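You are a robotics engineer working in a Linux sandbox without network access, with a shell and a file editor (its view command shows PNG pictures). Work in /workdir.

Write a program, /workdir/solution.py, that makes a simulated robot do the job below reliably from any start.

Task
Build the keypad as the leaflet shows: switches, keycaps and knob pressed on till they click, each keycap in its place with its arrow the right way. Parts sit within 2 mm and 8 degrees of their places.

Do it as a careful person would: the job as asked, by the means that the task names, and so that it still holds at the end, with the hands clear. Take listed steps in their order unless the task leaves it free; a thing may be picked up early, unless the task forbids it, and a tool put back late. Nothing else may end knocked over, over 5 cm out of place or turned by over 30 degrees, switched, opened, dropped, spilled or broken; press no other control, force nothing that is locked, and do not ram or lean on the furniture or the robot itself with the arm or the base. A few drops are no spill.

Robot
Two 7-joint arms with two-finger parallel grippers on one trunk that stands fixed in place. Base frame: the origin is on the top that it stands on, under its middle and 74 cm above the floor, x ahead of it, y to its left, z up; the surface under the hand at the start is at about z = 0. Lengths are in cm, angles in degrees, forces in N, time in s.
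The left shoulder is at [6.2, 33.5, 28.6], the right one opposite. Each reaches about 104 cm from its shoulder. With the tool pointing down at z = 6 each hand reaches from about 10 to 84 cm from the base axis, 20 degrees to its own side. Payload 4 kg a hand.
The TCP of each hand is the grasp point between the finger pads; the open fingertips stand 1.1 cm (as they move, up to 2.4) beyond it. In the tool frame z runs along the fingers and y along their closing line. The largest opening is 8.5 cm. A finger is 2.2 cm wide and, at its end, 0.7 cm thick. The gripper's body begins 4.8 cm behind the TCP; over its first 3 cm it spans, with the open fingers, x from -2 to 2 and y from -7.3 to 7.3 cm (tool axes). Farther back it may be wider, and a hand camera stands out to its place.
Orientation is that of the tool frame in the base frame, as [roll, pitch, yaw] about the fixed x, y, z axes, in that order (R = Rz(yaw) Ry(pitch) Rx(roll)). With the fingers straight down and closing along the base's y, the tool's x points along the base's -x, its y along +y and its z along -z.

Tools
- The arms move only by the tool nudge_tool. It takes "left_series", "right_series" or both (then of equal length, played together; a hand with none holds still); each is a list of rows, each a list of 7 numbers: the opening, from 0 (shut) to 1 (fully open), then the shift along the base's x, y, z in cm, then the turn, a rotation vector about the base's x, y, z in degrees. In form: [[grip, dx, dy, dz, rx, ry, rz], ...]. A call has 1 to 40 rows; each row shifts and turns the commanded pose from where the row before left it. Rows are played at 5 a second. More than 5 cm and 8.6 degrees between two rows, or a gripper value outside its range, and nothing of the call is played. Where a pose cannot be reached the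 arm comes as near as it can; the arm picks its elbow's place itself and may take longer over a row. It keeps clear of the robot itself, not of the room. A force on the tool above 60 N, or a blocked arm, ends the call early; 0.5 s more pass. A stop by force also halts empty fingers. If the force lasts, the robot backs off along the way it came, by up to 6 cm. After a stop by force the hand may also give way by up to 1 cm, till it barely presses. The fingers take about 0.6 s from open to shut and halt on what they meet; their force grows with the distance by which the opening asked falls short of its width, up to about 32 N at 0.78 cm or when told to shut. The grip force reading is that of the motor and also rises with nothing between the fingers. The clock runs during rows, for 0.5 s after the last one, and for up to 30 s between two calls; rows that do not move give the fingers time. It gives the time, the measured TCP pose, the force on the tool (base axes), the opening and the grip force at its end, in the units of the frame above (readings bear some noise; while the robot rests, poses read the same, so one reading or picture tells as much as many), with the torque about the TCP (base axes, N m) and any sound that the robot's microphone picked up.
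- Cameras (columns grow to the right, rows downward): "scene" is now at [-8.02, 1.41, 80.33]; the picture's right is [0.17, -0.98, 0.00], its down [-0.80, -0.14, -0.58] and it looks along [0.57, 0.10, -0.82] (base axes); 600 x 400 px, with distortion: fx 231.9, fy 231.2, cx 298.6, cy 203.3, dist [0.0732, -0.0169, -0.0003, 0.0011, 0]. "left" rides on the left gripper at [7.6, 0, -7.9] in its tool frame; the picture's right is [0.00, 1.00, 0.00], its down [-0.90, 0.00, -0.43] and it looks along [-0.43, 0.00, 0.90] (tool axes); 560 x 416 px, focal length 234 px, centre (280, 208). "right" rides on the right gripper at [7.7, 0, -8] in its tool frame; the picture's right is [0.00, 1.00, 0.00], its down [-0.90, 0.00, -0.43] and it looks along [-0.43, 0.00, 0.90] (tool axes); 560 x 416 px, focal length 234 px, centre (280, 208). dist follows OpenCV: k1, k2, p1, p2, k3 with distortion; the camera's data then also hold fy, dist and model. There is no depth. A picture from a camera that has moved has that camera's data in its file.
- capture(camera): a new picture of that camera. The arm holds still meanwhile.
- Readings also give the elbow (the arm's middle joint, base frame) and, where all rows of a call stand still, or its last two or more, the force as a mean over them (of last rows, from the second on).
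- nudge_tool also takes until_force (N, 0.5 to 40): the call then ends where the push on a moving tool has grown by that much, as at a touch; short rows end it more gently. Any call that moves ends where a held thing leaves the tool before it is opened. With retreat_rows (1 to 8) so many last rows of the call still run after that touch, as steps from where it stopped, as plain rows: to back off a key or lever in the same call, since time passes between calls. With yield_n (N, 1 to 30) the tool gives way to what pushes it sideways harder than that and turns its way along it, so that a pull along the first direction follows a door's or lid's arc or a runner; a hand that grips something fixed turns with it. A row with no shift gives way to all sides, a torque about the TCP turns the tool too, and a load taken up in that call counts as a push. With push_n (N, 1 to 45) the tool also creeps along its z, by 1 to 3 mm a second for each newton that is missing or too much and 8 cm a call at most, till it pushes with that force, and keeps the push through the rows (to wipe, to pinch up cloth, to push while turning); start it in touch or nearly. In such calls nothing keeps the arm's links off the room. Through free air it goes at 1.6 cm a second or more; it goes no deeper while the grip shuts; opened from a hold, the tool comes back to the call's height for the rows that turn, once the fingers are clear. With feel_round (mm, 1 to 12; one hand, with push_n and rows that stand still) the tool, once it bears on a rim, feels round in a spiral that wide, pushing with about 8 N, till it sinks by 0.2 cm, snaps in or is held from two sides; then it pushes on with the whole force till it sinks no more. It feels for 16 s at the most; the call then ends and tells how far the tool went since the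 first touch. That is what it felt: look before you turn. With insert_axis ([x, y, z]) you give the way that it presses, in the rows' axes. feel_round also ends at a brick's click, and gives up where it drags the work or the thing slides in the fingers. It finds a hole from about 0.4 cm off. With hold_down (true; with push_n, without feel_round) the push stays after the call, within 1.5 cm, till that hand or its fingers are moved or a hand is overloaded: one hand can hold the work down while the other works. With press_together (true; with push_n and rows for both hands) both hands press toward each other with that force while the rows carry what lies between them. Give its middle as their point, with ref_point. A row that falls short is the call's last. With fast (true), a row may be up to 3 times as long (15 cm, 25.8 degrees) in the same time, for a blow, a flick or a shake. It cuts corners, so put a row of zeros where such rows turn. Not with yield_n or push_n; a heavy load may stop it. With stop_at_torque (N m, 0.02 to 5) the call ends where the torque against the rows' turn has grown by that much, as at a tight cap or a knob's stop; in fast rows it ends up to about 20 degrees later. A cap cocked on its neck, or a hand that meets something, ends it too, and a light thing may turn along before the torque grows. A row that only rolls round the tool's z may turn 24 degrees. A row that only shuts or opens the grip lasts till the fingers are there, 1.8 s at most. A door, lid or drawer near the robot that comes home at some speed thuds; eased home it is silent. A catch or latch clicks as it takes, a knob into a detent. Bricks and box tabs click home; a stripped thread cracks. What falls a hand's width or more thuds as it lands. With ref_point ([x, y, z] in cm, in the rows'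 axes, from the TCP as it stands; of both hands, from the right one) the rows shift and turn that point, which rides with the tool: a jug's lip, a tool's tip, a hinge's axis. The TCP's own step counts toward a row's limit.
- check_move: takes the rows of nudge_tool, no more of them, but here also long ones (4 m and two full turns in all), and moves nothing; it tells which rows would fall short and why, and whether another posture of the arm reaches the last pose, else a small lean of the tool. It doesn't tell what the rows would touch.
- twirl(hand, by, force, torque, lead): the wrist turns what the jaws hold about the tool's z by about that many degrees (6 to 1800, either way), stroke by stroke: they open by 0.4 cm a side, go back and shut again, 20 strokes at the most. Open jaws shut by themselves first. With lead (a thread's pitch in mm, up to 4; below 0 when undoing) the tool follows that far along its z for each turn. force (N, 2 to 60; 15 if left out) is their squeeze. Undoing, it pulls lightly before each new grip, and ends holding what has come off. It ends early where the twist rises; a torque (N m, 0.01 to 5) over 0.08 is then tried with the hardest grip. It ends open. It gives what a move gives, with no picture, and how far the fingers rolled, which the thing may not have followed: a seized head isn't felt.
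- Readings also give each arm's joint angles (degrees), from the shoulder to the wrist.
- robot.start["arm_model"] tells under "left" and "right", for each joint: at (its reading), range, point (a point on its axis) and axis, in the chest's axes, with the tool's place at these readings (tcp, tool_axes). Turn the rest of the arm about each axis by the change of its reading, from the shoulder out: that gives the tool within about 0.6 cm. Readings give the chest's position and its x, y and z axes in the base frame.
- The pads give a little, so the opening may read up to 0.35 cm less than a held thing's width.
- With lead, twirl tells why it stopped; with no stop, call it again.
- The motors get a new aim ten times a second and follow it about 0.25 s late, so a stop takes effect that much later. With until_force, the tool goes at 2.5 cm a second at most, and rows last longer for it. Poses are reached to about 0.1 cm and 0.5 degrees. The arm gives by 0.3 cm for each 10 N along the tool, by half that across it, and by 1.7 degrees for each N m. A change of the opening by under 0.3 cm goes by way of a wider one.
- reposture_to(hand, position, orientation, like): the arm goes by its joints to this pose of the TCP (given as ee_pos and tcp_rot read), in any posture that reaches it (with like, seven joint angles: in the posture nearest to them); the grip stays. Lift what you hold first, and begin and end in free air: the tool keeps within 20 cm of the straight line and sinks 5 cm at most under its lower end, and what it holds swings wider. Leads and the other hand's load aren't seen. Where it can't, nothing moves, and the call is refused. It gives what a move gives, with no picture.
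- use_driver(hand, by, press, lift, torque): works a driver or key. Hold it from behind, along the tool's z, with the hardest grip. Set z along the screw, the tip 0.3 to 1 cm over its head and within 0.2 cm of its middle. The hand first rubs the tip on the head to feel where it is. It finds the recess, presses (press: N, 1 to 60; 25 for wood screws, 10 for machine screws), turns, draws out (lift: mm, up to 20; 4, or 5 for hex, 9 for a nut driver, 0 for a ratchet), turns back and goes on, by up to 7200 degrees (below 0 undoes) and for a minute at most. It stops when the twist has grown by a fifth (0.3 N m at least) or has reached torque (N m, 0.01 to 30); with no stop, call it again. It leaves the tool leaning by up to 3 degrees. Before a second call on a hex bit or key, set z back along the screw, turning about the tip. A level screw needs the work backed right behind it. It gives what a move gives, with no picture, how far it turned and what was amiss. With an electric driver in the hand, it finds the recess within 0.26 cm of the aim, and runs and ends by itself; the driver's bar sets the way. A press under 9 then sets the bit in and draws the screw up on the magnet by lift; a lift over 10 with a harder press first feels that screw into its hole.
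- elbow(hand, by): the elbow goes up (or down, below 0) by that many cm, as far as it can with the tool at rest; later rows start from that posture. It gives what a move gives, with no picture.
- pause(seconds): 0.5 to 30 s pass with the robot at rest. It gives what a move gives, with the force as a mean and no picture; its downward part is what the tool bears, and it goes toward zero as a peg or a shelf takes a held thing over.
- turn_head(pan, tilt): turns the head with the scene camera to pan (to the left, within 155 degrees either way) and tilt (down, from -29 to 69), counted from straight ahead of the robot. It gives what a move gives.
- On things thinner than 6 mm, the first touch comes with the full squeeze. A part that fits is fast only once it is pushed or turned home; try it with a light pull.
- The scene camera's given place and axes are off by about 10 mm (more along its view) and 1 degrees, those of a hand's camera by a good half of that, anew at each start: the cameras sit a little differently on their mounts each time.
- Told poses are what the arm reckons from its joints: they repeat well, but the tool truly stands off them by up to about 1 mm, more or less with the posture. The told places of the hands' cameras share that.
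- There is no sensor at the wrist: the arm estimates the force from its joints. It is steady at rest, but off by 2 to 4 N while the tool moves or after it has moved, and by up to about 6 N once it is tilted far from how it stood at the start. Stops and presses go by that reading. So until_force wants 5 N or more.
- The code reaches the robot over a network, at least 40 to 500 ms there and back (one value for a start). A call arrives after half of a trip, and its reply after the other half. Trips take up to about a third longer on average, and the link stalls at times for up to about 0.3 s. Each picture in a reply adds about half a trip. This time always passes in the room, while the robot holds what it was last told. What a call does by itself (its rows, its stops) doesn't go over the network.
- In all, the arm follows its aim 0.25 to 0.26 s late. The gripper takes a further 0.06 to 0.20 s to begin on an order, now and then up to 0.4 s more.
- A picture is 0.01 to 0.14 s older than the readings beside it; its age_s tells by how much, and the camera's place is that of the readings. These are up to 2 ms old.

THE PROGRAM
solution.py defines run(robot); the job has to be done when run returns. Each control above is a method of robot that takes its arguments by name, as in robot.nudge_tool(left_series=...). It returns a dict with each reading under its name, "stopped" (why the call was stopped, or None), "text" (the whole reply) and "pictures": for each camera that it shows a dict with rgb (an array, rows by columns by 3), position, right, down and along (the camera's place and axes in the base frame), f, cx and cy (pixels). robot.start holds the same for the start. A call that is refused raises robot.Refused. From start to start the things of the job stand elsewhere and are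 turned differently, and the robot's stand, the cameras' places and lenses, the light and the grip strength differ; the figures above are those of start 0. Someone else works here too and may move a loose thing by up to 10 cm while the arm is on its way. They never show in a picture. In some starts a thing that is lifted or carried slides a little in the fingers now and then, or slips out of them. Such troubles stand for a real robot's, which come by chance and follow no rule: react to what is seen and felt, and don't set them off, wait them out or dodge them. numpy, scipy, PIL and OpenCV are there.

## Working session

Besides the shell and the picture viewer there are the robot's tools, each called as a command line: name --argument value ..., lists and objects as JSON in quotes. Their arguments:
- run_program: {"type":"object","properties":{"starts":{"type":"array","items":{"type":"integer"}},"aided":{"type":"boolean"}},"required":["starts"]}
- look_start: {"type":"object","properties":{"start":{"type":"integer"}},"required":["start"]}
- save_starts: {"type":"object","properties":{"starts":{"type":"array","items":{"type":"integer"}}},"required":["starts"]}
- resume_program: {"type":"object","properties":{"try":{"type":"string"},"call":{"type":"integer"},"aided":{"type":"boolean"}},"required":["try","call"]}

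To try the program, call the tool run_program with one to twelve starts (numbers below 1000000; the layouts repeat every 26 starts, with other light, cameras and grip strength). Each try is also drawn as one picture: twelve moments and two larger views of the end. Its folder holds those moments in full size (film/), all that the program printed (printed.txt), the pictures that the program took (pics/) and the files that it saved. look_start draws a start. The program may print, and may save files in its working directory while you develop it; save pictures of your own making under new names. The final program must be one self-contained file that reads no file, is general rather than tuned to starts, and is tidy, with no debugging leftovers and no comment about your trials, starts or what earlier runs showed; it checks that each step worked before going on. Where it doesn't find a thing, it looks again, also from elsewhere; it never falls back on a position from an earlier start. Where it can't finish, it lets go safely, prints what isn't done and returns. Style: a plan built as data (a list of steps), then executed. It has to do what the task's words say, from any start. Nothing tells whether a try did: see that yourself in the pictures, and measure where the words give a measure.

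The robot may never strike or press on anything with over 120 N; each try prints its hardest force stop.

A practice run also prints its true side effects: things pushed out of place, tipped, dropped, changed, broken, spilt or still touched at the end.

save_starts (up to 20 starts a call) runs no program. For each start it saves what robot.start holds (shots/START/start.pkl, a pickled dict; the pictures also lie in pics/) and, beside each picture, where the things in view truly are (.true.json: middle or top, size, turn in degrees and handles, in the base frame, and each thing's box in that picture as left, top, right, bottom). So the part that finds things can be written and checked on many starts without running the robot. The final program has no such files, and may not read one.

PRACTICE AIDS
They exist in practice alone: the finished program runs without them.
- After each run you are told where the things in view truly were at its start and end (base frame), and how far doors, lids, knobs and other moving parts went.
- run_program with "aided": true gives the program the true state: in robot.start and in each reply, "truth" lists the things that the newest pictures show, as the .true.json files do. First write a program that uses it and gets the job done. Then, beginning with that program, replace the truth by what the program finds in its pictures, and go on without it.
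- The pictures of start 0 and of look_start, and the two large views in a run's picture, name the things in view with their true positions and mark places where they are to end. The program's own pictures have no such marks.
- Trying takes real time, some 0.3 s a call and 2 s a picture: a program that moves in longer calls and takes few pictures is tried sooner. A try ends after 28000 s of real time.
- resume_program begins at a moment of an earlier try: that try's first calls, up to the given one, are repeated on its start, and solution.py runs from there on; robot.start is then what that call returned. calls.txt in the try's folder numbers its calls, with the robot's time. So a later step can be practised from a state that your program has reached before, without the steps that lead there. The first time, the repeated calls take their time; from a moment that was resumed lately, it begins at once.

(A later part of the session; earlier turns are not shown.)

```bash
cd /workdir && cat src/60_finding.py src/70_scout.py
```

```text
# ---------------------------------------------------------------- finding things in pictures

def warmth(image):
    """How much redder than the grey table each pixel is: paper a little, wood a lot."""
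    warm = (image[..., 0] - image[..., 2]) / (image.sum(2) + 10)
    pale = image.min(2)
    return warm - np.quantile(warm[pale >= np.quantile(pale, 0.8)], 0.35)


def leaflet_cues(view):
    """For each pixel: how much it looks like paper, and the strength and doubled direction of its edge."""
    image = cv2.medianBlur(cv2.morphologyEx(view.rgb, cv2.MORPH_CLOSE, np.ones((5, 5))), 5)
    paper = np.interp(warmth(image), (-0.08, -0.02, 0.01, 0.13, 0.2), (-3, 0, 1.5, 1.5, -4))
    printed = smooth((view.rgb.min(2) < 0.78 * image.min(2)).astype(np.float32), 3)
    paper = np.minimum(paper, 4 * printed)
    pale = np.log(smooth(image.mean(2), 0.8) + 60)
    slope = (cv2.Sobel(pale, -1, 1, 0) + 1j * cv2.Sobel(pale, -1, 0, 1)) / 8
    edges = slope ** 2 / (np.abs(slope) ** 2 + 0.015 ** 2)
    weight = view.clear() * (3 if view.camera == "scene" else 1)
    return np.dstack([paper, edges.real, edges.imag]).astype(np.float32) * weight[..., None]


def find_leaflet(views, near=None):
    """The leaflet's pose that has the most paper inside its outline and the most edges along it."""
    rim = np.vstack([np.linspace(*edge, 10)[1:-1] for edge in LEAFLET_EDGES])
    front, top, back = np.array(LEAFLET_PROFILE)
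    inside = [(x, *(front + (end - front) * share)) for x in np.linspace(-19, 19, 7)
              for end in (top, back) for share in (0.1, 0.4, 0.7, 0.92)]
    points = np.stack([inside, rim, rim + np.repeat(unit(np.diff(LEAFLET_EDGES, axis=1))[:, 0], 8, 0)])
    cues = [leaflet_cues(view) for view in views]

    def support(guesses, view, cue):
        heading, middle = np.exp(1j * np.radians(guesses[:, 2])), guesses[:, 0] + 1j * guesses[:, 1]
        plan = (points[..., 0] + 1j * points[..., 1])[..., None] * heading + middle
        placed = np.stack(np.broadcast_arrays(plan.real, plan.imag, points[..., 2:]), -1)
        pixels = np.clip(view.project(placed), -999, 9999).astype(np.float32)
        paper, edges = (cv2.remap(cue, some, None, cv2.INTER_LINEAR) for some in pixels[:2])
        behind = ((complex(*view.pose[:2, 3]) - middle) / heading).imag - front[0]
        facing = np.clip(1.3 - 1.5 * np.arctan2(behind, view.pose[2, 3]), 0, 1.5)
        paper = np.where(paper[..., 0] > 0, facing, 1) * paper[..., 0]
        u, v = np.moveaxis(unit(pixels[2] - pixels[1]), -1, 0)
        return (0.5 * paper + edges[..., 1] * (v * v - u * u) - edges[..., 2] * 2 * u * v).mean(0)

    chance = np.random.default_rng(0)
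    guesses = lattice(np.arange(0, 90, 4), np.arange(-60, 61, 4), np.arange(0, 360, 10))
    if near is not None:
        guesses = chance.normal((*near[:2, 3], yaw_of(near)), (1.5, 1.5, 2), (2000, 3))
    for blur, keep, spread in ((4, 300, 1.6), (2.5, 100, 0.8), (1.5, 50, 0.4), (1.5, 1, 0)):
        blurred = [smooth(cue, blur) * np.float32([near is None or 0.3, 1, 1]) for cue in cues]
        scores = np.concatenate([sum(support(some, *seen) for seen in zip(views, blurred))
                                 for some in np.array_split(guesses, len(guesses) // 1000 + 1)])
        guesses = chance.normal(guesses[np.argsort(-scores)[:keep]].repeat(40, 0), np.multiply(spread, (1, 1, 2.5)))
    return flat(*guesses[0]), scores.max()


def tones(rgb):
    """Brightness and two measures of colour that hardly change with the light."""
    red, green, blue = np.moveaxis(np.maximum(rgb, 0), -1, 0)
    level = (red + green + blue) / 3 + 30
    return np.stack([0.5 * np.log(level), (red - green) / level, (red + green - 2 * blue) / level / 2], -1)


@dataclass(eq=False)
class Spot:
    """Something of a part's size that stands out from its surroundings."""
    point: np.ndarray
    strength: float
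    tone: np.ndarray
    ground: np.ndarray

    def odds(self, kind):
        """How well its colour suits a kind of part, up to 1."""
        seen, usual = (self.tone - self.ground)[1:], (tones(np.array(kind.tint, float)) - self.ground)[1:]
        share = np.clip(seen @ usual / (usual @ usual + 1e-6), 0.55, 1.3)
        return float(np.exp(-(length(seen - share * usual) / 0.17) ** 2))


def find_spots(patch):
    filled = np.where(patch.valid > 0, patch.image, smooth(patch.image * patch.valid, patch.detail) / patch.support)
    around = cv2.medianBlur(np.clip(filled, 0, 255).astype(np.uint8), 2 * int(3.2 / patch.step) + 1)
    tone, ground = tones(filled), tones(around.astype(np.float32))
    sigma = 0.8 / patch.step
    contrast = smooth(length(smooth(tone - ground, 0.7)) * patch.valid[..., 0], sigma)
    xx, yy, xy = (cv2.Sobel(contrast, -1, *order) / 4 for order in ((2, 0), (0, 2), (1, 1)))
    strength = -((xx + yy) / 2 + np.hypot((xx - yy) / 2, xy)) * sigma ** 2 * patch.valid[..., 0]
    peaks = (strength == ndimage.maximum_filter(strength, int(2.2 / patch.step))) & (strength > 0.008)
    tone = smooth(tone, 0.4 / patch.step)
    return [Spot(patch.place((u, v)), strength[v, u], tone[v, u], ground[v, u]) for v, u in np.argwhere(peaks)]


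@dataclass(eq=False)
class Part:
    kind: Kind
    pose: np.ndarray
    score: float = 1.0

    @property
    def middle(self):
        return self.kind.middle(self.pose)


def alone(shape):
    return [(shape, np.eye(4))]


def close_ups(views, kind, pose, hulls=()):
    return [Patch(view, shift(*kind.middle(pose)), 1 + 0.6 * kind.width, 0.07, hulls) for view in views]


def rating(patches, kind, pose):
    """How sure it is that such a part lies there, by its usual colours and by those that suit best; the knob glints."""
    figure = alone(kind.shape)
    return float(np.mean([resemblance(patch, figure, pose, colours) for patch in patches
                          for colours in (None, patch.explain(figure, pose)[0])])) + 0.08 * (kind is KNOB)


def shows_stem(patch, pose):
    """Whether there is red where a switch would have its stem."""
    red = tones(smooth(patch.image, 1.5)) @ (0, 1, -0.8)
    near = length(np.dstack(np.indices(red.shape)[::-1]) - patch.project(apply(pose, (0, 0, 1.75)))) < 0.3 / patch.step
    return red.max(where=near, initial=0) > 0.17


def identify(views, points, kinds, hulls=()):
    """The part that best explains the views, if it rests on one of the points; None if none does."""
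    guesses = []
    for point in points:
        patches = [Patch(view, shift(*point + UP), 3.6, 0.12, hulls) for view in views]
        for kind, patch in itertools.product(kinds, patches):
            for tilt in kind.tilts:
                yaws = range(0, 360 if tilt % 180 else min(kind.period, 90), 15)
                poses = [kind.resting(point, yaw, tilt) for yaw in yaws]
                _, found = patch.match(alone(kind.shape), poses, 1.4, 0.65)[0]
                for pose in (found @ turn("z", angle) for angle in range(0, kind.period if tilt < 180 else 1, 90)):
                    score = np.mean([resemblance(other, alone(kind.shape), pose) for other in patches])
                    guesses.append((score + 0.08 * (tilt == 0), kind, pose, tilt, point[2]))
    guesses.sort(key=lambda guess: -guess[0])
    parts = []
    for score, kind, guess, tilt, floor in guesses[:8]:
        patches = close_ups(views, kind, guess, hulls)
        steady = floor < 1 and tilt % 90 < 5
        freedoms = [False] * (steady or len(views) < 2) + [True] * (len(views) > 1 and (kind is SWITCH or not steady))
        for free in freedoms if score > max(0.4, guesses[0][0] - 0.15) else ():
            spread = (1, 1, 0.3, 15, 15, 20) if free else (1, 1, 0.1, 0, 0, 20)
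            pose, _ = fit(patches, alone(kind.shape), guess, spread, patches[0].frame, rounds=18)
            sureness = rating(patches, kind, pose)
            if kind is SWITCH and not any(shows_stem(patch, pose) for patch in patches):
                sureness -= 0.12 if tilt > 120 and floor == 0 else 0.25
            if steady and not free:
                pose, sureness = kind.lowered(pose, (*kind.middle(pose)[:2], floor)), sureness + 0.03
            parts.append(Part(kind, pose, sureness))
    return max((part for part in parts if part.score > 0.66), key=lambda part: part.score, default=None)


def slide(before, part, after):
    """How far the gripped part in one view of the hand's camera has moved in the fingers by a later view."""
    frame, half, reach = part.pose @ shift(z=0.8 * part.kind.height), 1.6 + 0.6 * part.kind.width, 20
    after = View(before.camera, {**before.picture, "rgb": after.rgb}, before.mounts, before.hulls)
    first, second = (Patch(view, frame, half, 0.04, detail=10) for view in (before, after))
    outlines = [outline for _, outline, _ in first.outlines(alone(part.kind.shape), part.pose)]
    inner = np.s_[reach:-reach, reach:-reach]
    window = ((smooth(first.silhouette(outlines), 2) > 200) * first.valid)[inner]
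    old, new = (patch.sharpen(tones(smooth(patch.image, 1)) * np.float32([0.3, 1, 1])) for patch in (first, second))
    power = np.maximum(cv2.matchTemplate((new ** 2).sum(2), window, cv2.TM_CCORR), 1e-6)
    *_, cell = cv2.minMaxLoc(cv2.matchTemplate(new, old[inner] * window, cv2.TM_CCORR) / np.sqrt(power))
    return length(np.subtract(cell, reach)) * first.step


def find_table(view, leaflet, anchors):
    """Outline of the stretch round the anchors that ends at wood or at something much darker."""
    patch = Patch(view, shift(45, 0, 1), 68, 0.25, [leaflet_hull(leaflet, 2)])
    level = ndimage.grey_opening(ndimage.median_filter(patch.image.mean(2), 9), 11) * patch.valid[..., 0]
    plain = (warmth(smooth(patch.image, 1) * patch.valid) < 0.11) & (level > 0.58 * ndimage.maximum_filter(level, 25))
    labels, _ = ndimage.label(ndimage.binary_erosion(plain, iterations=int(1.8 / patch.step)))
    points = patch.place(np.dstack(np.indices(plain.shape)[::-1]))[..., :2]
    near = np.any([length(points - anchor[:2, 3]) < 10 for anchor in anchors], 0)
    return cv2.convexHull(points[near | np.isin(labels, labels[near & (labels > 0)])].astype(np.float32))


def find_flat(view, figure, size, near=None, reach=16, turns=range(-36, 37, 3), hulls=()):
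    """Score and pose of the case or the tray: about a known pose, or else anywhere on the table."""
    step = float(np.clip(view.pose[2, 3] / 150, 0.16, 0.3))
    if near is None:
        near, reach, turns = shift(45), 60, range(0, 360, 4)
    patch = Patch(view, shift(*near[:2, 3], size[2]), reach + size[0] / 2 + 3, step, hulls)
    return patch.match(figure, [near @ turn("z", angle) for angle in turns], reach)[0]


def refine_flat(view, figure, size, pose, hulls=()):
    for step in (0.14, 0.07):
        patch = Patch(view, pose @ shift(z=size[2]), (size[0] / 2 + 1, size[1] / 2 + 0.8), step, hulls)
        pose, _ = fit([patch], figure, pose, (1, 1, 0, 0, 0, 5), pose, size[0] / 3)
    return pose


def sight_holes(view, case):
    """Where in the picture the middles of the empty case's holes are, and which of them can be seen."""
    middle = shift(*HOLES.mean(0))
    for step, spread in ((0.16, (1, 1, 2, 0, 0, 5)), (0.06, (1, 1, 1, 1, 1, 3))):
        case, _ = fit([Patch(view, case @ middle, (7.8, 1.9), step)], alone(CASE), case, spread, case @ middle, 5)
    return view.project(apply(case, HOLES)), view.shows(apply(case, HOLES))


def solve_mount(sightings, case):
    """The camera's correction and the case's pose that suit all sightings, and the error left in pixels."""
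    def errors(values):
        holes = apply(flat(*values[6:]), HOLES)
        return np.concatenate([(view.project(holes, view.told @ twist(values[:6])) - pixels)[seen].ravel()
                               for view, pixels, seen in sightings] + [0.3 * values[:6]])

    result = least_squares(errors, np.r_[np.zeros(6), case[:2, 3], yaw_of(case)])
    return twist(result.x[:6]), flat(*result.x[6:]), np.sqrt(np.mean(result.fun ** 2))

# ---------------------------------------------------------------- keeping track of the table

SIGHT_LINE = np.array([-0.26, 0.0, 0.966])
VIEWPOINTS = lattice(range(0, 360, 30), (-20, 0, 20, 40, 60), (1, 1.35, 1.9))


class Scout:
    """Looks with the three cameras and keeps what is known about the things on the table."""

    def __init__(self, body):
        self.body = body
        self.mounts = {camera: np.eye(4) for camera in (*HANDS, "scene")}
        self.leaflet = self.case = self.tray = self.table = self.focus = None
        self.doubt = 3.5
        self.spots, self.parts, self.seated = [], [], []
        self.chance = np.random.default_rng(0)

    def capture(self, camera):
        picture = self.body.call("capture", camera=camera)["pictures"][camera]
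        return View(camera, picture, self.mounts, self.body.hulls(camera))

    def keypad(self):
        """The figure of the case with what is on it so far."""
        pieces = {SHAFT_AT: (SHAFT, shift(SHAFT_AT))}
        pieces.update({x: (SWITCH_TOP if kind is SWITCH else kind.shape, shift(x, 0, kind.seat))
                       for kind, x in self.seated})
        return alone(CASE) + list(pieces.values())

    def is_seated(self, part):
        middles = [(kind, kind.middle(self.case @ shift(x, 0, kind.seat))) for kind, x in self.seated]
        return any(length(middle - part.middle) < 0.5 + 0.8 * (kind is part.kind) for kind, middle in middles)

    def screens(self):
        return [leaflet_hull(self.leaflet, self.doubt)]

    def boxes(self, without=None):
        """All that the arms have to keep clear of."""
        if self.leaflet is None:
            return [block(shift(70), (100, 200, 28))]
        return [Surroundings(np.vstack([self.table[:, 0], lattice((0, 12), (-38, 38))])),
                *leaflet_boxes(self.leaflet, self.doubt), block(self.tray, TRAY_SIZE),
                block(self.case, CASE_SIZE), block(self.case @ shift(SHAFT_AT), (0.7, 0.7, 3.7)),
                *(kind.box(self.case @ shift(x, 0, kind.seat)) for kind, x in self.seated),
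                *(part.kind.box(part.pose) for part in self.parts if part is not without),
                *(Box(shift(*spot.point), (1.3, 1.3, 1)) for spot in self.spots if spot.strength > 0.04)]

    def inland(self, point):
        """How far a point is from the table's edge."""
        return cv2.pointPolygonTest(self.table, (float(point[0]), float(point[1])), True)

    def park(self, hands=HANDS):
        for hand in hands:
            if not self.body.parked(hand):
                self.body.travel(hand, PARKED, self.boxes())

    def go(self, hand, posture, pose):
        self.park([other for other in HANDS if other != hand])
        self.body.travel(hand, posture, self.boxes(), pose)

    def look(self, point, distance, hands=HANDS, unlike=()):
        """Takes a picture of a point with a hand's camera, from another side than the views in unlike."""
        poses = np.array([flat(*point[:2], yaw, point[2]) @ FINGERS_DOWN @ turn("y", pitch)
                          @ shift(*-(CAMERA_MOUNT[:3, 3] + SIGHT_LINE * distance * farther))
                          for yaw, pitch, farther in VIEWPOINTS])
        lines = (poses @ CAMERA_MOUNT)[:, :3, 3] - point
        extra = np.abs(VIEWPOINTS[:, 1] - 5) / 60 + 5 * (VIEWPOINTS[:, 2] - 1) + self.chance.uniform(0, 0.3, len(poses))
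        for view in unlike:
            apart = np.degrees(np.arccos(np.clip(unit(lines) @ unit(view.pose[:3, 3] - point), -1, 1)))
            extra += np.maximum(0, 32 - apart) / 8 + 1.5 * np.maximum(0, poses[:, :3, 1] @ view.pose[:3, 0] - 0.3)
        way = point + unit(lines)[:, None] * np.geomspace(1.5, distance, 12)[:, None]
        for box in leaflet_boxes(self.leaflet, 0.5) + MAST:
            extra += 10 * (box.distance(way).min(1) < 0)
        choices = []
        for hand in hands:
            costs, postures = self.body.options(hand, poses, self.boxes(), 1.2)
            costs += extra + 2 * self.body.parked(hand)
            choices += [(costs[i], hand, postures[i], poses[i]) for i in np.argsort(costs)[:3] if np.isfinite(costs[i])]
        for _, hand, posture, pose in sorted(choices, key=lambda choice: choice[0]):
            with suppress(Setback):
                self.go(hand, posture, pose)
                return self.capture(hand)
        raise Setback("no camera gets there")

    def survey(self):
        """Finds the case, the tray, the table's outline and the leaflet from high above."""
        views = []
        for hand in HANDS:
            self.body.nudge(hand, (0, 0, max(0.0, 42 - self.body.pose(hand)[2, 3])), pace=4.5)
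            views.append(self.capture(hand))
        self.park()
        views += [self.capture(hand) for hand in HANDS]
        for pan in (0, 25, -25):
            self.body.call("turn_head", pan=pan, tilt=60)
            scene = self.capture("scene")
            case_score, self.case = find_flat(scene, self.keypad(), CASE_SIZE)
            tray_score, self.tray = find_flat(scene, alone(TRAY), TRAY_SIZE)
            leaflet, leaflet_score = find_leaflet(views + [scene])
            if case_score > 0.55 and tray_score > 0.47 and leaflet_score > 1.2:
                self.leaflet = leaflet
                self.table = find_table(scene, leaflet, (self.case, self.tray))
                return
        raise Setback("the case, the tray and the leaflet are not all in view")

    def fathom(self, view):
        """Shifts a camera along its line of view till the case has the right size in its picture."""
        def score(depth):
            self.mounts[view.camera] = shift(z=depth)
            return find_flat(view, self.keypad(), CASE_SIZE, self.case)[0]

        self.mounts[view.camera] = shift(z=max(range(-4, 5), key=score))

    def calibrate(self, hand):
        """Finds out how a hand's camera truly sits, from views of the case's holes."""
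        sightings = []
        for distance in (24, 17, 14, 15, 19):
            view = self.look(apply(self.case, HOLES.mean(0)), distance, [hand], [seen[0] for seen in sightings])
            if not sightings:
                self.fathom(view)
            score, case = find_flat(view, self.keypad(), CASE_SIZE, self.case)
            sightings.append((view, *sight_holes(view, case)))
            mount, case, error = solve_mount(sightings, case)
            if score < 0.42 or error > 0.6:
                self.find_case([hand])
                raise Setback("the views of the case do not agree")
            self.mounts[hand], self.case = mount, case

    def measure(self):
        """Takes a closer look at the leaflet and the tray, and lists what may be parts."""
        views = [self.look(apply(self.leaflet, (0, -2, 8)), 52)]
        views.append(self.look(apply(self.leaflet, (0, -2, 8)), 52, unlike=views))
        self.leaflet, _ = find_leaflet(views, self.leaflet)
        self.doubt = 0.9
        self.overlook()
        view = self.look(self.tray[:3, 3] + UP, 26)
        score, tray = find_flat(view, alone(TRAY), TRAY_SIZE, self.tray, 8)
        if score < 0.4:
            raise Setback("the tray is not where it seemed")
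        self.tray = refine_flat(view, alone(TRAY), TRAY_SIZE, tray)
        self.suspect(SWITCH, self.tray[:3, 3] + UP)

    def overlook(self):
        """Lists anew, with the head's camera, what may be parts."""
        self.park()
        view = self.capture("scene")
        _, case = find_flat(view, self.keypad(), CASE_SIZE, self.case)
        _, tray = find_flat(view, alone(TRAY), TRAY_SIZE, self.tray)
        self.table = find_table(view, self.leaflet, (case, tray))
        offset = self.case[:3, 3] - case[:3, 3]
        if length(offset) < 6:
            self.mounts["scene"] = inverse(view.told) @ shift(*offset) @ view.pose
            self.table += offset[:2].astype(np.float32)
        self.spots = []
        self.note_spots(view, (45, 0), 68)

    def note_spots(self, view, middle, half):
        """Replaces the spots that a view covers by those that it shows, and returns these."""
        patch = Patch(view, shift(*middle[:2], 1), half, 0.25, self.screens())
        if self.spots:
            points = np.array([spot.point for spot in self.spots])
            covered = view.shows(points, self.screens()) & (np.abs(points[:, :2] - middle[:2]).max(1) < half - 1)
            self.spots = list(itertools.compress(self.spots, ~covered))
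        taken = [patch.project(apply(self.case, (x, 0, kind.seat + 0.8 * kind.height))) for kind, x in self.seated]
        spots = [spot for spot in find_spots(patch) if self.inland(spot.point) > -1
                 and all(length(patch.project(spot.point) - cell) * patch.step > 1.1 for cell in taken)]
        fixtures = [block(self.case, np.add(CASE_SIZE, 1)).corners(), block(self.tray, TRAY_SIZE).corners()]
        for spot, apart in zip(spots, view.shows(np.reshape([spot.point for spot in spots], (-1, 3)), fixtures)):
            if not apart or self.inland(spot.point) < 3:
                spot.strength = min(spot.strength, 0.02)
        self.spots += [spot for spot in spots if all(length(spot.point - part.middle) > 2 for part in self.parts)]
        return spots

    def find_case(self, hands):
        """Finds the case anew, after it may have been moved."""
        for distance in (26, 40, 26, 55, 26):
            view = self.look(self.case[:3, 3] + 2 * UP, distance, hands)
            score, case = find_flat(view, self.keypad(), CASE_SIZE, self.case, 20, range(0, 360, 3), self.screens())
            if score > 0.42:
                self.case = refine_flat(view, self.keypad(), CASE_SIZE, case)
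                if view.shows(block(self.case, CASE_SIZE).corners()).mean() > 0.6:
                    return
        raise Setback("the case is not in view")

    def supports(self, view, point):
        """The points, on the table, the tray or the keypad, on which a thing seen toward a point may rest."""
        eye = view.pose[:3, 3]
        tray, case = block(self.tray, TRAY_SIZE), block(self.case, CASE_SIZE)
        for floor, box in ((0, None), (0.8, tray), (1.6, tray), (1.8, case), (2.3, case), (3.0, case), (3.7, case)):
            foot = eye + (point - eye) * (floor + 1 - eye[2]) / (point[2] - eye[2]) - UP
            low = foot * (1 - UP) + 0.8 * UP
            if box.distance(low) < 0.3 if box else min(tray.distance(low), case.distance(low)) > -0.5:
                yield foot

    def inspect(self, point, kind, thorough):
        """Looks at a place from two sides and tells the parts there apart; returns those that it is sure of."""
        self.spots = [spot for spot in self.spots if length(spot.point - point) > 0.1]
        self.parts = [part for part in self.parts if length(part.middle - point) > 0.1]
        first = self.look(point, 17)
        second = self.look(point, 16, [first.camera], [first])
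        if length(self.tray[:3, 3] - point) < 11:
            self.tray = refine_flat(second, alone(TRAY), TRAY_SIZE, self.tray)
        if length(self.case[:3, 3] - point) < 28:
            score, moved = max(self.spot_case(view) for view in (first, second))
            if score > 0.42 and moved:
                self.find_case([first.camera])
        leads = [(spot.point, [other for other in KINDS if other in (kind, SWITCH) or spot.odds(other) > 0.1])
                 for spot in self.note_spots(second, point, 20) if thorough or spot.strength > 0.02]
        leads += [(pocket + UP, [SWITCH]) for pocket in apply(self.tray, POCKETS)]
        found, cleared = [], []
        for lead, kinds in leads:
            around = lead + lattice((-0.9, 0.9), (-0.9, 0.9), [0])
            views = [view for view in (second, first) if view.shows(around).all()]
            if length(lead - point) < 8 and second in views:
                part = identify(views, list(self.supports(second, lead)), kinds, self.screens())
                found += [(part, len(views))] if part and not self.is_seated(part) else []
                cleared.append(lead)
        self.spots = [spot for spot in self.spots if all(length(spot.point - lead) > 0.1 for lead in cleared)
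                      and length(spot.point - point) > 3]
        self.parts = [part for part in self.parts
                      if length(part.middle - point) > 7 or not second.shows(part.middle)[0]]
        for part, _ in sorted(found, key=lambda item: item[0].score):
            self.parts = [other for other in self.parts if length(other.middle - part.middle) > 1.6] + [part]
        return [part for part, count in found if count == 2 and part in self.parts and length(part.middle - point) < 4]

    def next_lead(self, kind, least):
        """Where a part of a kind most likely is."""
        leads = [(1 + part.score, part.middle) for part in self.parts if part.kind is kind]
        leads += [(spot.odds(kind) * min(1, spot.strength / 0.06), spot.point) for spot in self.spots]
        leads = [(odds - length(point - self.focus) / 200, point) for odds, point in leads if odds > least]
        return max(leads, key=lambda lead: lead[0], default=(0, None))[1]

    def look_round(self):
        with suppress(Setback):
            self.note_spots(self.look(self.focus, 34), self.focus, 28)

    def sweep(self):
        for point in lattice(range(15, 100, 24), range(-60, 61, 24), [1]):
            if self.inland(point) > 2 and length(point - self.case[:3, 3]) < 60:
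                self.focus = point
                self.look_round()
        self.suspect(SWITCH, self.tray[:3, 3] + UP)

    def find(self, kind, thorough=False):
        """Finds a loose part of a kind, searching ever more widely."""
        for widen, least in ((None, 0.5), (self.look_round, 0.4), (self.overlook, 0.2), (self.sweep, 0.1)):
            if widen:
                widen()
            for _ in range(8):
                point = self.next_lead(kind, least)
                if point is None:
                    break
                self.focus = point
                with suppress(Setback):
                    parts = [part for part in self.inspect(point, kind, thorough or least < 0.3) if part.kind is kind]
                    if parts:
                        return min(parts, key=lambda part: tilt_of(part.pose) - 20 * part.score)
        raise Setback(f"no {kind.name} was found")

    def pinpoint(self, view, kind, pose, reach):
        """The part that a view shows within reach of a pose and turned as that is; None without one."""
        figure = alone(kind.shape)
        _, seen = Patch(view, shift(*kind.middle(pose)), 3.6, 0.12).match(figure, [pose], reach, 0.65)[0]
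        patches = close_ups([view], kind, seen)
        seen, _ = fit(patches, figure, seen, (1, 1, 0, 0, 0, 20 * (kind is not KNOB)), patches[0].frame)
        rivals = range(0, kind.period if tilt_of(pose) < 60 else 1, 90)
        scores = [rating(patches, kind, seen @ turn("z", angle)) for angle in rivals]
        near = length(kind.middle(seen) - kind.middle(pose)) <= reach
        return Part(kind, seen, scores[0]) if near and scores[0] > max(0.6, max(scores) - 0.005) else None

    def spot_case(self, view, hulls=()):
        """How well a view shows the case, and whether that is somewhere else than it was."""
        score, case = find_flat(view, self.keypad(), CASE_SIZE, self.case, 12, hulls=hulls)
        apart = length(case[:3, 3] - self.case[:3, 3]) > 0.6 or abs(yaw_of(inverse(case) @ self.case)) > 4
        return score, apart and score > find_flat(view, self.keypad(), CASE_SIZE, self.case, 0.5, [0], hulls)[0] + 0.025

    def follow_case(self, view, hulls=()):
        """Refines the case's pose from a close view; returns whether it is still about where it was."""
        score, moved = self.spot_case(view, hulls)
        if score < 0.25 or moved:
            return False
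        self.case = refine_flat(view, self.keypad(), CASE_SIZE, self.case, hulls)
        return True

    def in_place(self, view, kind, x):
        """Whether a view shows a part on its seat at x, the right way round."""
        seat = self.case @ shift(x, 0, kind.seat)
        part = view.shows(kind.middle(seat))[0] and self.pinpoint(view, kind, seat, 0.2)
        return bool(part) and abs(yaw_of(inverse(seat) @ part.pose)) < 8

    def review(self):
        """Makes sure by sight that the keycaps and the knob are in their places."""
        doubtful, views = [(kind, x) for kind, x in self.seated if kind is not SWITCH], []
        for _ in range(6):
            _, x = doubtful[len(doubtful) // 2]
            views.append(self.look(apply(self.case, (x, 0, 3)), 15, unlike=views[-2:]))
            if not self.follow_case(views[-1]):
                self.find_case(HANDS)
            doubtful = [(kind, x) for kind, x in doubtful if not self.in_place(views[-1], kind, x)]
            if not doubtful:
                return
        raise Setback("not seen in place: " + ", ".join(kind.name for kind, _ in doubtful))

    def suspect(self, kind, point):
        """Notes where a part that went astray should be looked for first."""
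        self.focus = point
        self.parts.append(Part(kind, shift(*point - UP * kind.height / 2)))
```

```bash
cd /workdir && cat src/80_grasps.py src/85_build.py src/90_plan.py
```

```text
# ---------------------------------------------------------------- choosing grasps

PLACINGS = lattice(np.linspace(-0.8, 0.8, 9), np.linspace(-0.25, 0.9, 24))
HOVER = shift(z=4)
STANDOFF = shift(z=-5.5)
RELEASE = 0.8
MERE_MOVE = 21


@dataclass(eq=False)
class Grasp:
    kind: Kind
    hold: np.ndarray   # the part's pose in the tool frame
    rest: np.ndarray   # its pose over the place that it is taken to
    work: int          # what is left to do after that
    width: float
    opening: float
    cost: float

    @property
    def direct(self):
        return self.work == 0


def slant_of(tool):
    return 1 + tool[2, 2]


def finger_room(tools, openings, boxes):
    """The least gap, for each tool pose, between the fingers and the table or the boxes."""
    balls = np.vstack([finger_balls(opening) for opening in openings])
    centres = balls[:, :3] @ tools[:, :3, :3].transpose(0, 2, 1) + tools[:, None, :3, 3]
    gaps = [box.distance(centres) for box in boxes if box.distance(tools[:, :3, 3]).min() < 7]
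    return (np.min([centres[..., 2], *gaps], 0) - balls[:, 3]).min(1)


def workable(tool):
    """Whether the tool points down enough for the hand and its camera to stay off the table."""
    return tool[2, 2] < -0.4 and abs(tool[2, 1]) < 0.5 and tool[2, 0] > -0.6


def holds_about(frame, width, boxes, least_bite):
    """For each way to point the fingers at frame and close them along its y: tool poses, openings and costs."""
    for pitch in range(-180, 180, 15):
        tool = frame @ FINGERS_DOWN @ turn("y", pitch) @ shift(z=-tip_reach(width))
        if workable(tool):
            tools = np.array([tool @ shift(aside, 0, depth) for aside, depth in PLACINGS])
            cramped, stuck = (finger_room(tools, (width, width + spare), boxes) < 0.1 for spare in (1.6, 0.6))
            bite = np.minimum(PLACINGS[:, 1], 1.1 - np.abs(PLACINGS[:, 0]))
            costs = (4 * np.maximum(0, 0.6 - bite) + np.abs(PLACINGS[:, 0]) + 1.5 * cramped
                     + 4 * slant_of(tool) + 5 * tool[2, 1] ** 2)
            yield tools, width + np.where(cramped, 0.6, 1.6), np.where(stuck | (bite < least_bite), np.inf, costs)


def sides_of(part):
    """Frames across whose y a part can be held, its width there, and the poses in which it may then be let go.

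    Each of these comes with the work that it leaves: none on the seat, more when it is stood up, turned or just moved.
    """
    kind = part.kind
    for yaw in range(0, 360, 30 if kind is KNOB else 90):
        rests = [(np.eye(4), 0)] * int(tilt_of(part.pose) < 60) + [(np.eye(4), 7)]
        if tilt_of(part.pose) > 110:
            rests += [(kind.resting((0, 0, 0), 0, tilt) @ turn("z", -yaw), 14) for tilt in (92, -92)]
        yield part.pose @ flat(0, 0, yaw, kind.waist), kind.width, rests
    for yaw in range(0, 360, 20):
        frame = flat(*part.middle[:2], yaw, part.middle[2])
        across = kind.corners(inverse(frame) @ part.pose)[:, 1]
        yield frame @ shift(y=(across.min() + across.max()) / 2), np.ptp(across), [(kind.lowered(part.pose), MERE_MOVE)]


def grasps_of(part, boxes):
    """The grasps that leave the fingers room both where the part lies and where it is let go."""
    least_bite = -0.3 if part.kind in KEYCAPS and tilt_of(part.pose) > 60 else 0.09
    for frame, width, rests in sides_of(part):
        corners = lattice((-1.1, 1.1), [0], [tip_reach(width)], [1]).T
        holds = holds_about(frame, width, boxes, least_bite)
        for (tools, openings, costs), (rest, work) in itertools.product(holds, rests):
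            carried = rest @ inverse(part.pose) @ tools
            lowest = (carried @ corners)[:, 2].min(1)
            costs = np.where(lowest > (0.14 if work else part.kind.grip - 0.01), costs, np.inf)
            i, slant = costs.argmin(), slant_of(carried[0])
            if np.isfinite(costs[i]) and workable(carried[0]) and (work or slant < 0.2):
                yield Grasp(part.kind, inverse(tools[i]) @ part.pose, rest, work, width, openings[i],
                            costs[i] + work + slant * (5 if work else 70))


class Planner:
    """Chooses the hand and the grasp for a part, and the place to take it to."""

    def __init__(self, body, scout):
        self.body, self.scout = body, scout
        self.boldness = 0.0

    def whims(self, count):
        return self.scout.chance.uniform(0, self.boldness, count)

    def seats(self, kind, x):
        return np.array([self.scout.case @ flat(x, 0, yaw, kind.seat) for yaw in range(0, 360, max(kind.period, 30))])

    def clearings(self, hand, x):
        """Free places on the table that suit this hand, and a hand that gets to the seat at x."""
        scout, seat = self.scout, apply(self.scout.case, (x, 0, 0))
        points = lattice(range(10, 80, 3), range(-60, 61, 3), [0])
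        room = np.min([box.distance(points + UP) for box in scout.boxes()] + [list(map(scout.inland, points))], 0)
        headroom = np.min([box.distance(points + 12 * UP) for box in leaflet_boxes(scout.leaflet, 0) + MAST], 0)
        stretch = {name: np.maximum(0, np.abs(length(np.vstack([points, seat])[:, :2] - chain.shoulder[:2]) - 48) - 14)
                   for name, chain in self.body.chains.items()}
        onward = np.min([strain[:-1] + strain[-1] for strain in stretch.values()], 0)
        costs = (length(points - seat) / 10 + onward + stretch[hand][:-1] / 2 + np.maximum(0, 7 - room)
                 + np.maximum(0, 16 - headroom) / 2 + self.whims(len(points)) + 100 * (room < 3.5))
        places = []
        for _ in range(5):
            point = points[costs.argmin()]
            costs[length(points - point) < 9] = np.inf
            places += [flat(*point[:2], yaw) for yaw in range(0, 360, 30)]
        return np.array(places)

    def sequel(self, grasp, poses, boxes):
        """For each pose in which a part may be set down: the cost of taking it up again with less work left."""
        grasps = [other for other in grasps_of(Part(grasp.kind, grasp.rest), []) if other.work < grasp.work]
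        best = np.full(len(poses), 2.0 * MERE_MOVE)
        for other, hand in itertools.product(sorted(grasps, key=lambda other: other.cost)[:4], HANDS):
            tools = poses @ inverse(other.hold)
            best = np.minimum(best, other.cost + self.body.approaches(hand, tools, tools @ STANDOFF, boxes)[0])
        return best

    def delivery(self, hand, grasp, x, boxes, foresight=False):
        """The best seat at x or free place for a grasp: its cost, the part's pose there and the posture over it."""
        poses = (self.seats(grasp.kind, x) if grasp.direct else self.clearings(hand, x)) @ grasp.rest
        tools = poses @ inverse(grasp.hold)
        costs, postures = self.body.approaches(hand, tools, HOVER @ tools, boxes)
        costs[finger_room(tools, (grasp.width, grasp.width + RELEASE), boxes + MAST) < 0.05] = np.inf
        if grasp.direct:
            costs += length((tools @ CAMERA_MOUNT)[:, :2, 3] - self.scout.case[:2, 3]) / 8
        else:
            costs += np.linspace(0, 2, len(poses)) + (self.sequel(grasp, poses, boxes) if foresight else 0)
        i = (costs + self.whims(len(poses))).argmin()
        return costs[i], poses[i], postures[i]

    def choices(self, part, x, haste):
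        """Hands, grasps and postures by which a part gets onto its seat at x or nearer to it, the best first.

        The greater the haste, the more it counts how much work a grasp leaves.
        """
        boxes = self.scout.boxes(part)
        grasps = list(grasps_of(part, boxes + MAST))
        tools = np.reshape([part.pose @ inverse(grasp.hold) for grasp in grasps], (-1, 4, 4))
        queue = []
        for hand in HANDS if grasps else ():
            costs, postures = self.body.approaches(hand, tools, tools @ STANDOFF, boxes)
            costs += self.whims(len(grasps)) + 0.7 * self.body.parked(hand)
            queue += [(cost + grasp.cost + haste * grasp.work, False, hand, grasp, posture)
                      for cost, grasp, posture in zip(costs, grasps, postures)]
        while queue := sorted((entry for entry in queue if np.isfinite(entry[0])), key=lambda entry: entry[0]):
            cost, complete, hand, grasp, posture = queue.pop(0)
            if complete:
                yield hand, grasp, posture
            else:
                cost += self.delivery(hand, grasp, x, boxes)[0]
                queue.append((cost, True, hand, grasp, posture))


# ---------------------------------------------------------------- handling the parts

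PRESS = 0.45   # how far the arm is made to give when it presses: about 9 N
AIMS = [(0, 0), (0, 0), (0.18, 0), (-0.18, 0), (0, 0.15), (0, -0.15), (0.36, 0), (-0.36, 0)]


class Builder:
    """Picks the parts up and presses them on."""

    def __init__(self, robot):
        self.body = Body(robot)
        self.scout = Scout(self.body)
        self.planner = Planner(self.body, self.scout)
        self.hand = self.grasp = self.taken = None

    def held(self):
        return self.body.pose(self.hand) @ self.grasp.hold

    def holding(self):
        return self.grasp is not None and self.body.opening(self.hand) > 0.6

    def ease(self, goal):
        """Goes to a pose, but stops at a touch."""
        reply = self.body.move(self.hand, goal, pace=0.5, until_force=9)
        if reply["stopped"] or length(self.body.pose(self.hand)[:3, 3] - goal[:3, 3]) > 0.7:
            raise Setback(reply["stopped"] or "the hand fell short")

    def pick(self, part, x, haste):
        body, scout = self.body, self.scout
        for hand, grasp, posture in itertools.islice(self.planner.choices(part, x, haste), 8):
            tool = part.pose @ inverse(grasp.hold)
            with suppress(Setback):
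                body.set_grip(hand, grasp.opening)
                scout.go(hand, posture, tool @ STANDOFF)
                if body.reaches(hand, tool):
                    break
        else:
            raise Setback(f"no hand gets at the {part.kind.name}")
        self.hand = hand
        seen = scout.pinpoint(scout.capture(hand), part.kind, part.pose, 0.8)
        if seen is None:
            raise Setback(f"the {part.kind.name} is no longer as it was")
        tool = seen.pose @ inverse(grasp.hold)
        for back in (2.2, 0.7, 0):
            self.ease(tool @ shift(z=-back))
        body.set_grip(hand, 0)
        slack = 1.2 if grasp.work == MERE_MOVE else 0.22
        if not -slack < body.opening(hand) - grasp.width < 0.22:
            body.set_grip(hand, grasp.opening)
            raise Setback(f"the fingers did not close on the {part.kind.name}")
        scout.parts.remove(part)
        self.grasp, grasp.hold = grasp, inverse(body.pose(hand)) @ seen.pose
        grasp.hold[1, 3] -= part.kind.middle(grasp.hold)[1]
        self.taken = scout.capture(hand), Part(part.kind, self.held())
        body.sounds.clear()
        body.nudge(hand, 1.5 * UP, pace=0.5)
        body.move(hand, shift(z=1.5) @ tool @ STANDOFF)

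    def carry(self, x):
        """Brings the held part over its seat or over a free place; returns the pose that it is to get there."""
        cost, pose, posture = self.planner.delivery(self.hand, self.grasp, x, self.scout.boxes(), foresight=True)
        if not np.isfinite(cost):
            raise Setback("the hand does not get there")
        self.scout.go(self.hand, posture, HOVER @ pose @ inverse(self.grasp.hold))
        return pose

    def check_hold(self, view):
        if slide(*self.taken, view) > 0.1:
            raise Setback(f"the {self.grasp.kind.name} has slid in the fingers")

    def feel_down(self, floor, press):
        """Lowers the hand till a click, till the arm gives by press, or down to a height."""
        body, hand = self.body, self.hand
        aim, give = body.pose(hand)[2, 3], 0.0
        while give < 0.8 * press and body.pose(hand)[2, 3] > floor and not self.clicked():
            step = min(press - give, 0.35)
            body.nudge(hand, -step * UP, pace=0.15)
            aim -= step
            give = body.pose(hand)[2, 3] - aim

    def clicked(self):
        return [sound for sound in self.body.sounds if sound in ("snap", "pop")][-1:] == ["snap"]

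    def let_go(self):
        self.body.set_grip(self.hand, self.grasp.width + RELEASE)
        self.grasp = None
        self.body.nudge(self.hand, 2 * UP, pace=0.5)
        self.body.nudge(self.hand, 3 * UP)

    def set_down(self, x):
        kind = self.grasp.kind
        pose = self.carry(x)
        for height in (1.0, 0.3):
            self.ease(shift(z=height) @ pose @ inverse(self.grasp.hold))
        self.feel_down(self.body.pose(self.hand)[2, 3] - 0.7, 0.15)
        self.scout.parts.append(Part(kind, self.held()))
        self.scout.focus = kind.middle(pose)
        self.let_go()

    def lower(self, tool):
        """Lowers the held part onto its seat; tool is the hand's pose with the part home.

        A keycap stays just short of its click: once fast, it would pry its switch loose while it is gripped.
        """
        body, hand, kind = self.body, self.hand, self.grasp.kind
        for height in (2.4, kind.snag + 0.75, kind.snag + 0.25):
            self.ease(shift(z=height) @ tool)
        if kind in KEYCAPS:
            self.check_hold(self.scout.capture(hand))
            for most in (1.0, 0.1):
                body.nudge(hand, -np.clip(body.pose(hand)[2, 3] - tool[2, 3] - 0.16, 0, most) * UP, pace=0.15)
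        else:
            self.feel_down(tool[2, 3] - 0.4, PRESS)

    def put_on(self, x):
        """Puts the held part on its seat and lets go; where it snags, the aim is varied."""
        body, scout, hand, kind = self.body, self.scout, self.hand, self.grasp.kind
        seat = None
        for aim in AIMS:
            if seat is None:
                seat = inverse(scout.case) @ self.carry(x)
            view = scout.capture(hand)
            self.check_hold(view)
            if not scout.follow_case(view, [kind.box(self.held()).corners()]):
                scout.find_case([hand])
                seat = None
                continue
            tool = scout.case @ shift(*aim) @ seat @ inverse(self.grasp.hold)
            with suppress(Setback):
                self.lower(tool)
            if not self.holding():
                raise Setback(f"the {kind.name} has slipped out")
            if self.clicked() or -0.3 < body.pose(hand)[2, 3] - tool[2, 3] < 0.24:
                self.let_go()
                return
            body.move(hand, HOVER @ tool, pace=1)
        raise Setback(f"the {kind.name} does not go on")

    def press_home(self, kind, x, press):
        """Presses on a part with the shut fingertips."""
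        body, hand = self.body, self.hand
        body.set_grip(hand, 0)
        tool = body.pose(hand)
        top = apply(self.scout.case, (x, 0, kind.seat + kind.height))
        tool = shift(*top - apply(tool, (-np.clip(10 * tool[2, 0], -1.1, 1.1), 0, tip_reach(0)))) @ tool
        for height in (1.5, 0.6):
            self.ease(shift(z=height) @ tool)
        self.feel_down(tool[2, 3] - 0.5, press)
        body.nudge(hand, 4 * UP, pace=1)
        body.set_grip(hand, kind.width + RELEASE)

    def secure(self, kind, x):
        """Sees to it that the part just let go sits on its seat and has clicked."""
        scout = self.scout
        scout.seated.append((kind, x))
        for press in (PRESS, 1.5 * PRESS, 2 * PRESS):
            if self.clicked():
                return
            view = scout.capture(self.hand)
            if not (scout.follow_case(view) and scout.in_place(view, kind, x)):
                break
            with suppress(Setback):
                self.press_home(kind, x, press)
        if not self.clicked():
            scout.seated.pop()
            scout.suspect(kind, kind.middle(scout.case @ shift(x, 0, kind.seat)))
            raise Setback(f"the {kind.name} has not clicked on")

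    def mount(self, kind, x):
        """Finds a part and presses it on at x; one that lies badly is first set down somewhere better."""
        for haste in range(5):
            self.pick(self.scout.find(kind, thorough=self.planner.boldness > 0), x, haste)
            if self.grasp.direct:
                self.put_on(x)
                self.secure(kind, x)
                return
            self.set_down(x)
        raise Setback(f"the {kind.name} will not stand")

    def recover(self):
        """Ends with the hand empty and clear of the table."""
        if self.hand is None:
            return
        body, hand = self.body, self.hand
        with suppress(Setback):
            body.nudge(hand, max(0.0, 9 - body.pose(hand)[2, 3]) * UP, pace=1)
        if self.holding():
            self.grasp.work, self.grasp.rest = MERE_MOVE, self.grasp.kind.lowered(self.held())
            self.set_down(0)
        elif self.grasp:
            self.scout.suspect(self.grasp.kind, self.held()[:3, 3] * (1 - UP) + UP)
            self.grasp = None
        body.set_grip(hand, max(body.grip[hand], 3.5))


# ---------------------------------------------------------------- the plan

@dataclass
class Step:
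    name: str
    action: callable
    arguments: tuple = ()
    attempts: int = 8


def make_plan(builder):
    scout, slots = builder.scout, list(enumerate(HOLES[:, 0], 1))
    return [Step("survey the table", scout.survey),
            *(Step(f"calibrate the {hand} camera", scout.calibrate, (hand,)) for hand in HANDS),
            Step("measure the leaflet and the tray", scout.measure),
            *(Step(f"switch into hole {number}", builder.mount, (SWITCH, x)) for number, x in slots),
            *(Step(f"{cap.name} onto switch {number}", builder.mount, (cap, x))
              for cap, (number, x) in zip(KEYCAPS, slots)),
            Step("knob onto the shaft", builder.mount, (KNOB, SHAFT_AT)),
            Step("check the keypad", scout.review, attempts=2),
            Step("clear the hands", scout.park)]


def perform(builder, step):
    for attempt in range(step.attempts):
        builder.planner.boldness = 1.5 * attempt
        try:
            if attempt:
                builder.recover()
            step.action(*step.arguments)
            return True
        except (Setback, ValueError, cv2.error) as setback:
            print(f"{step.name}: {setback}")
    return False


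def run(robot):
    builder = Builder(robot)
    plan = make_plan(builder)
    for index, step in enumerate(plan):
        if not perform(builder, step):
            for action in (builder.recover, builder.scout.park):
                with suppress(Setback):
                    action()
            print("Not done:", "; ".join(step.name for step in plan[index:]))
            return
    print("The keypad is built.")
```

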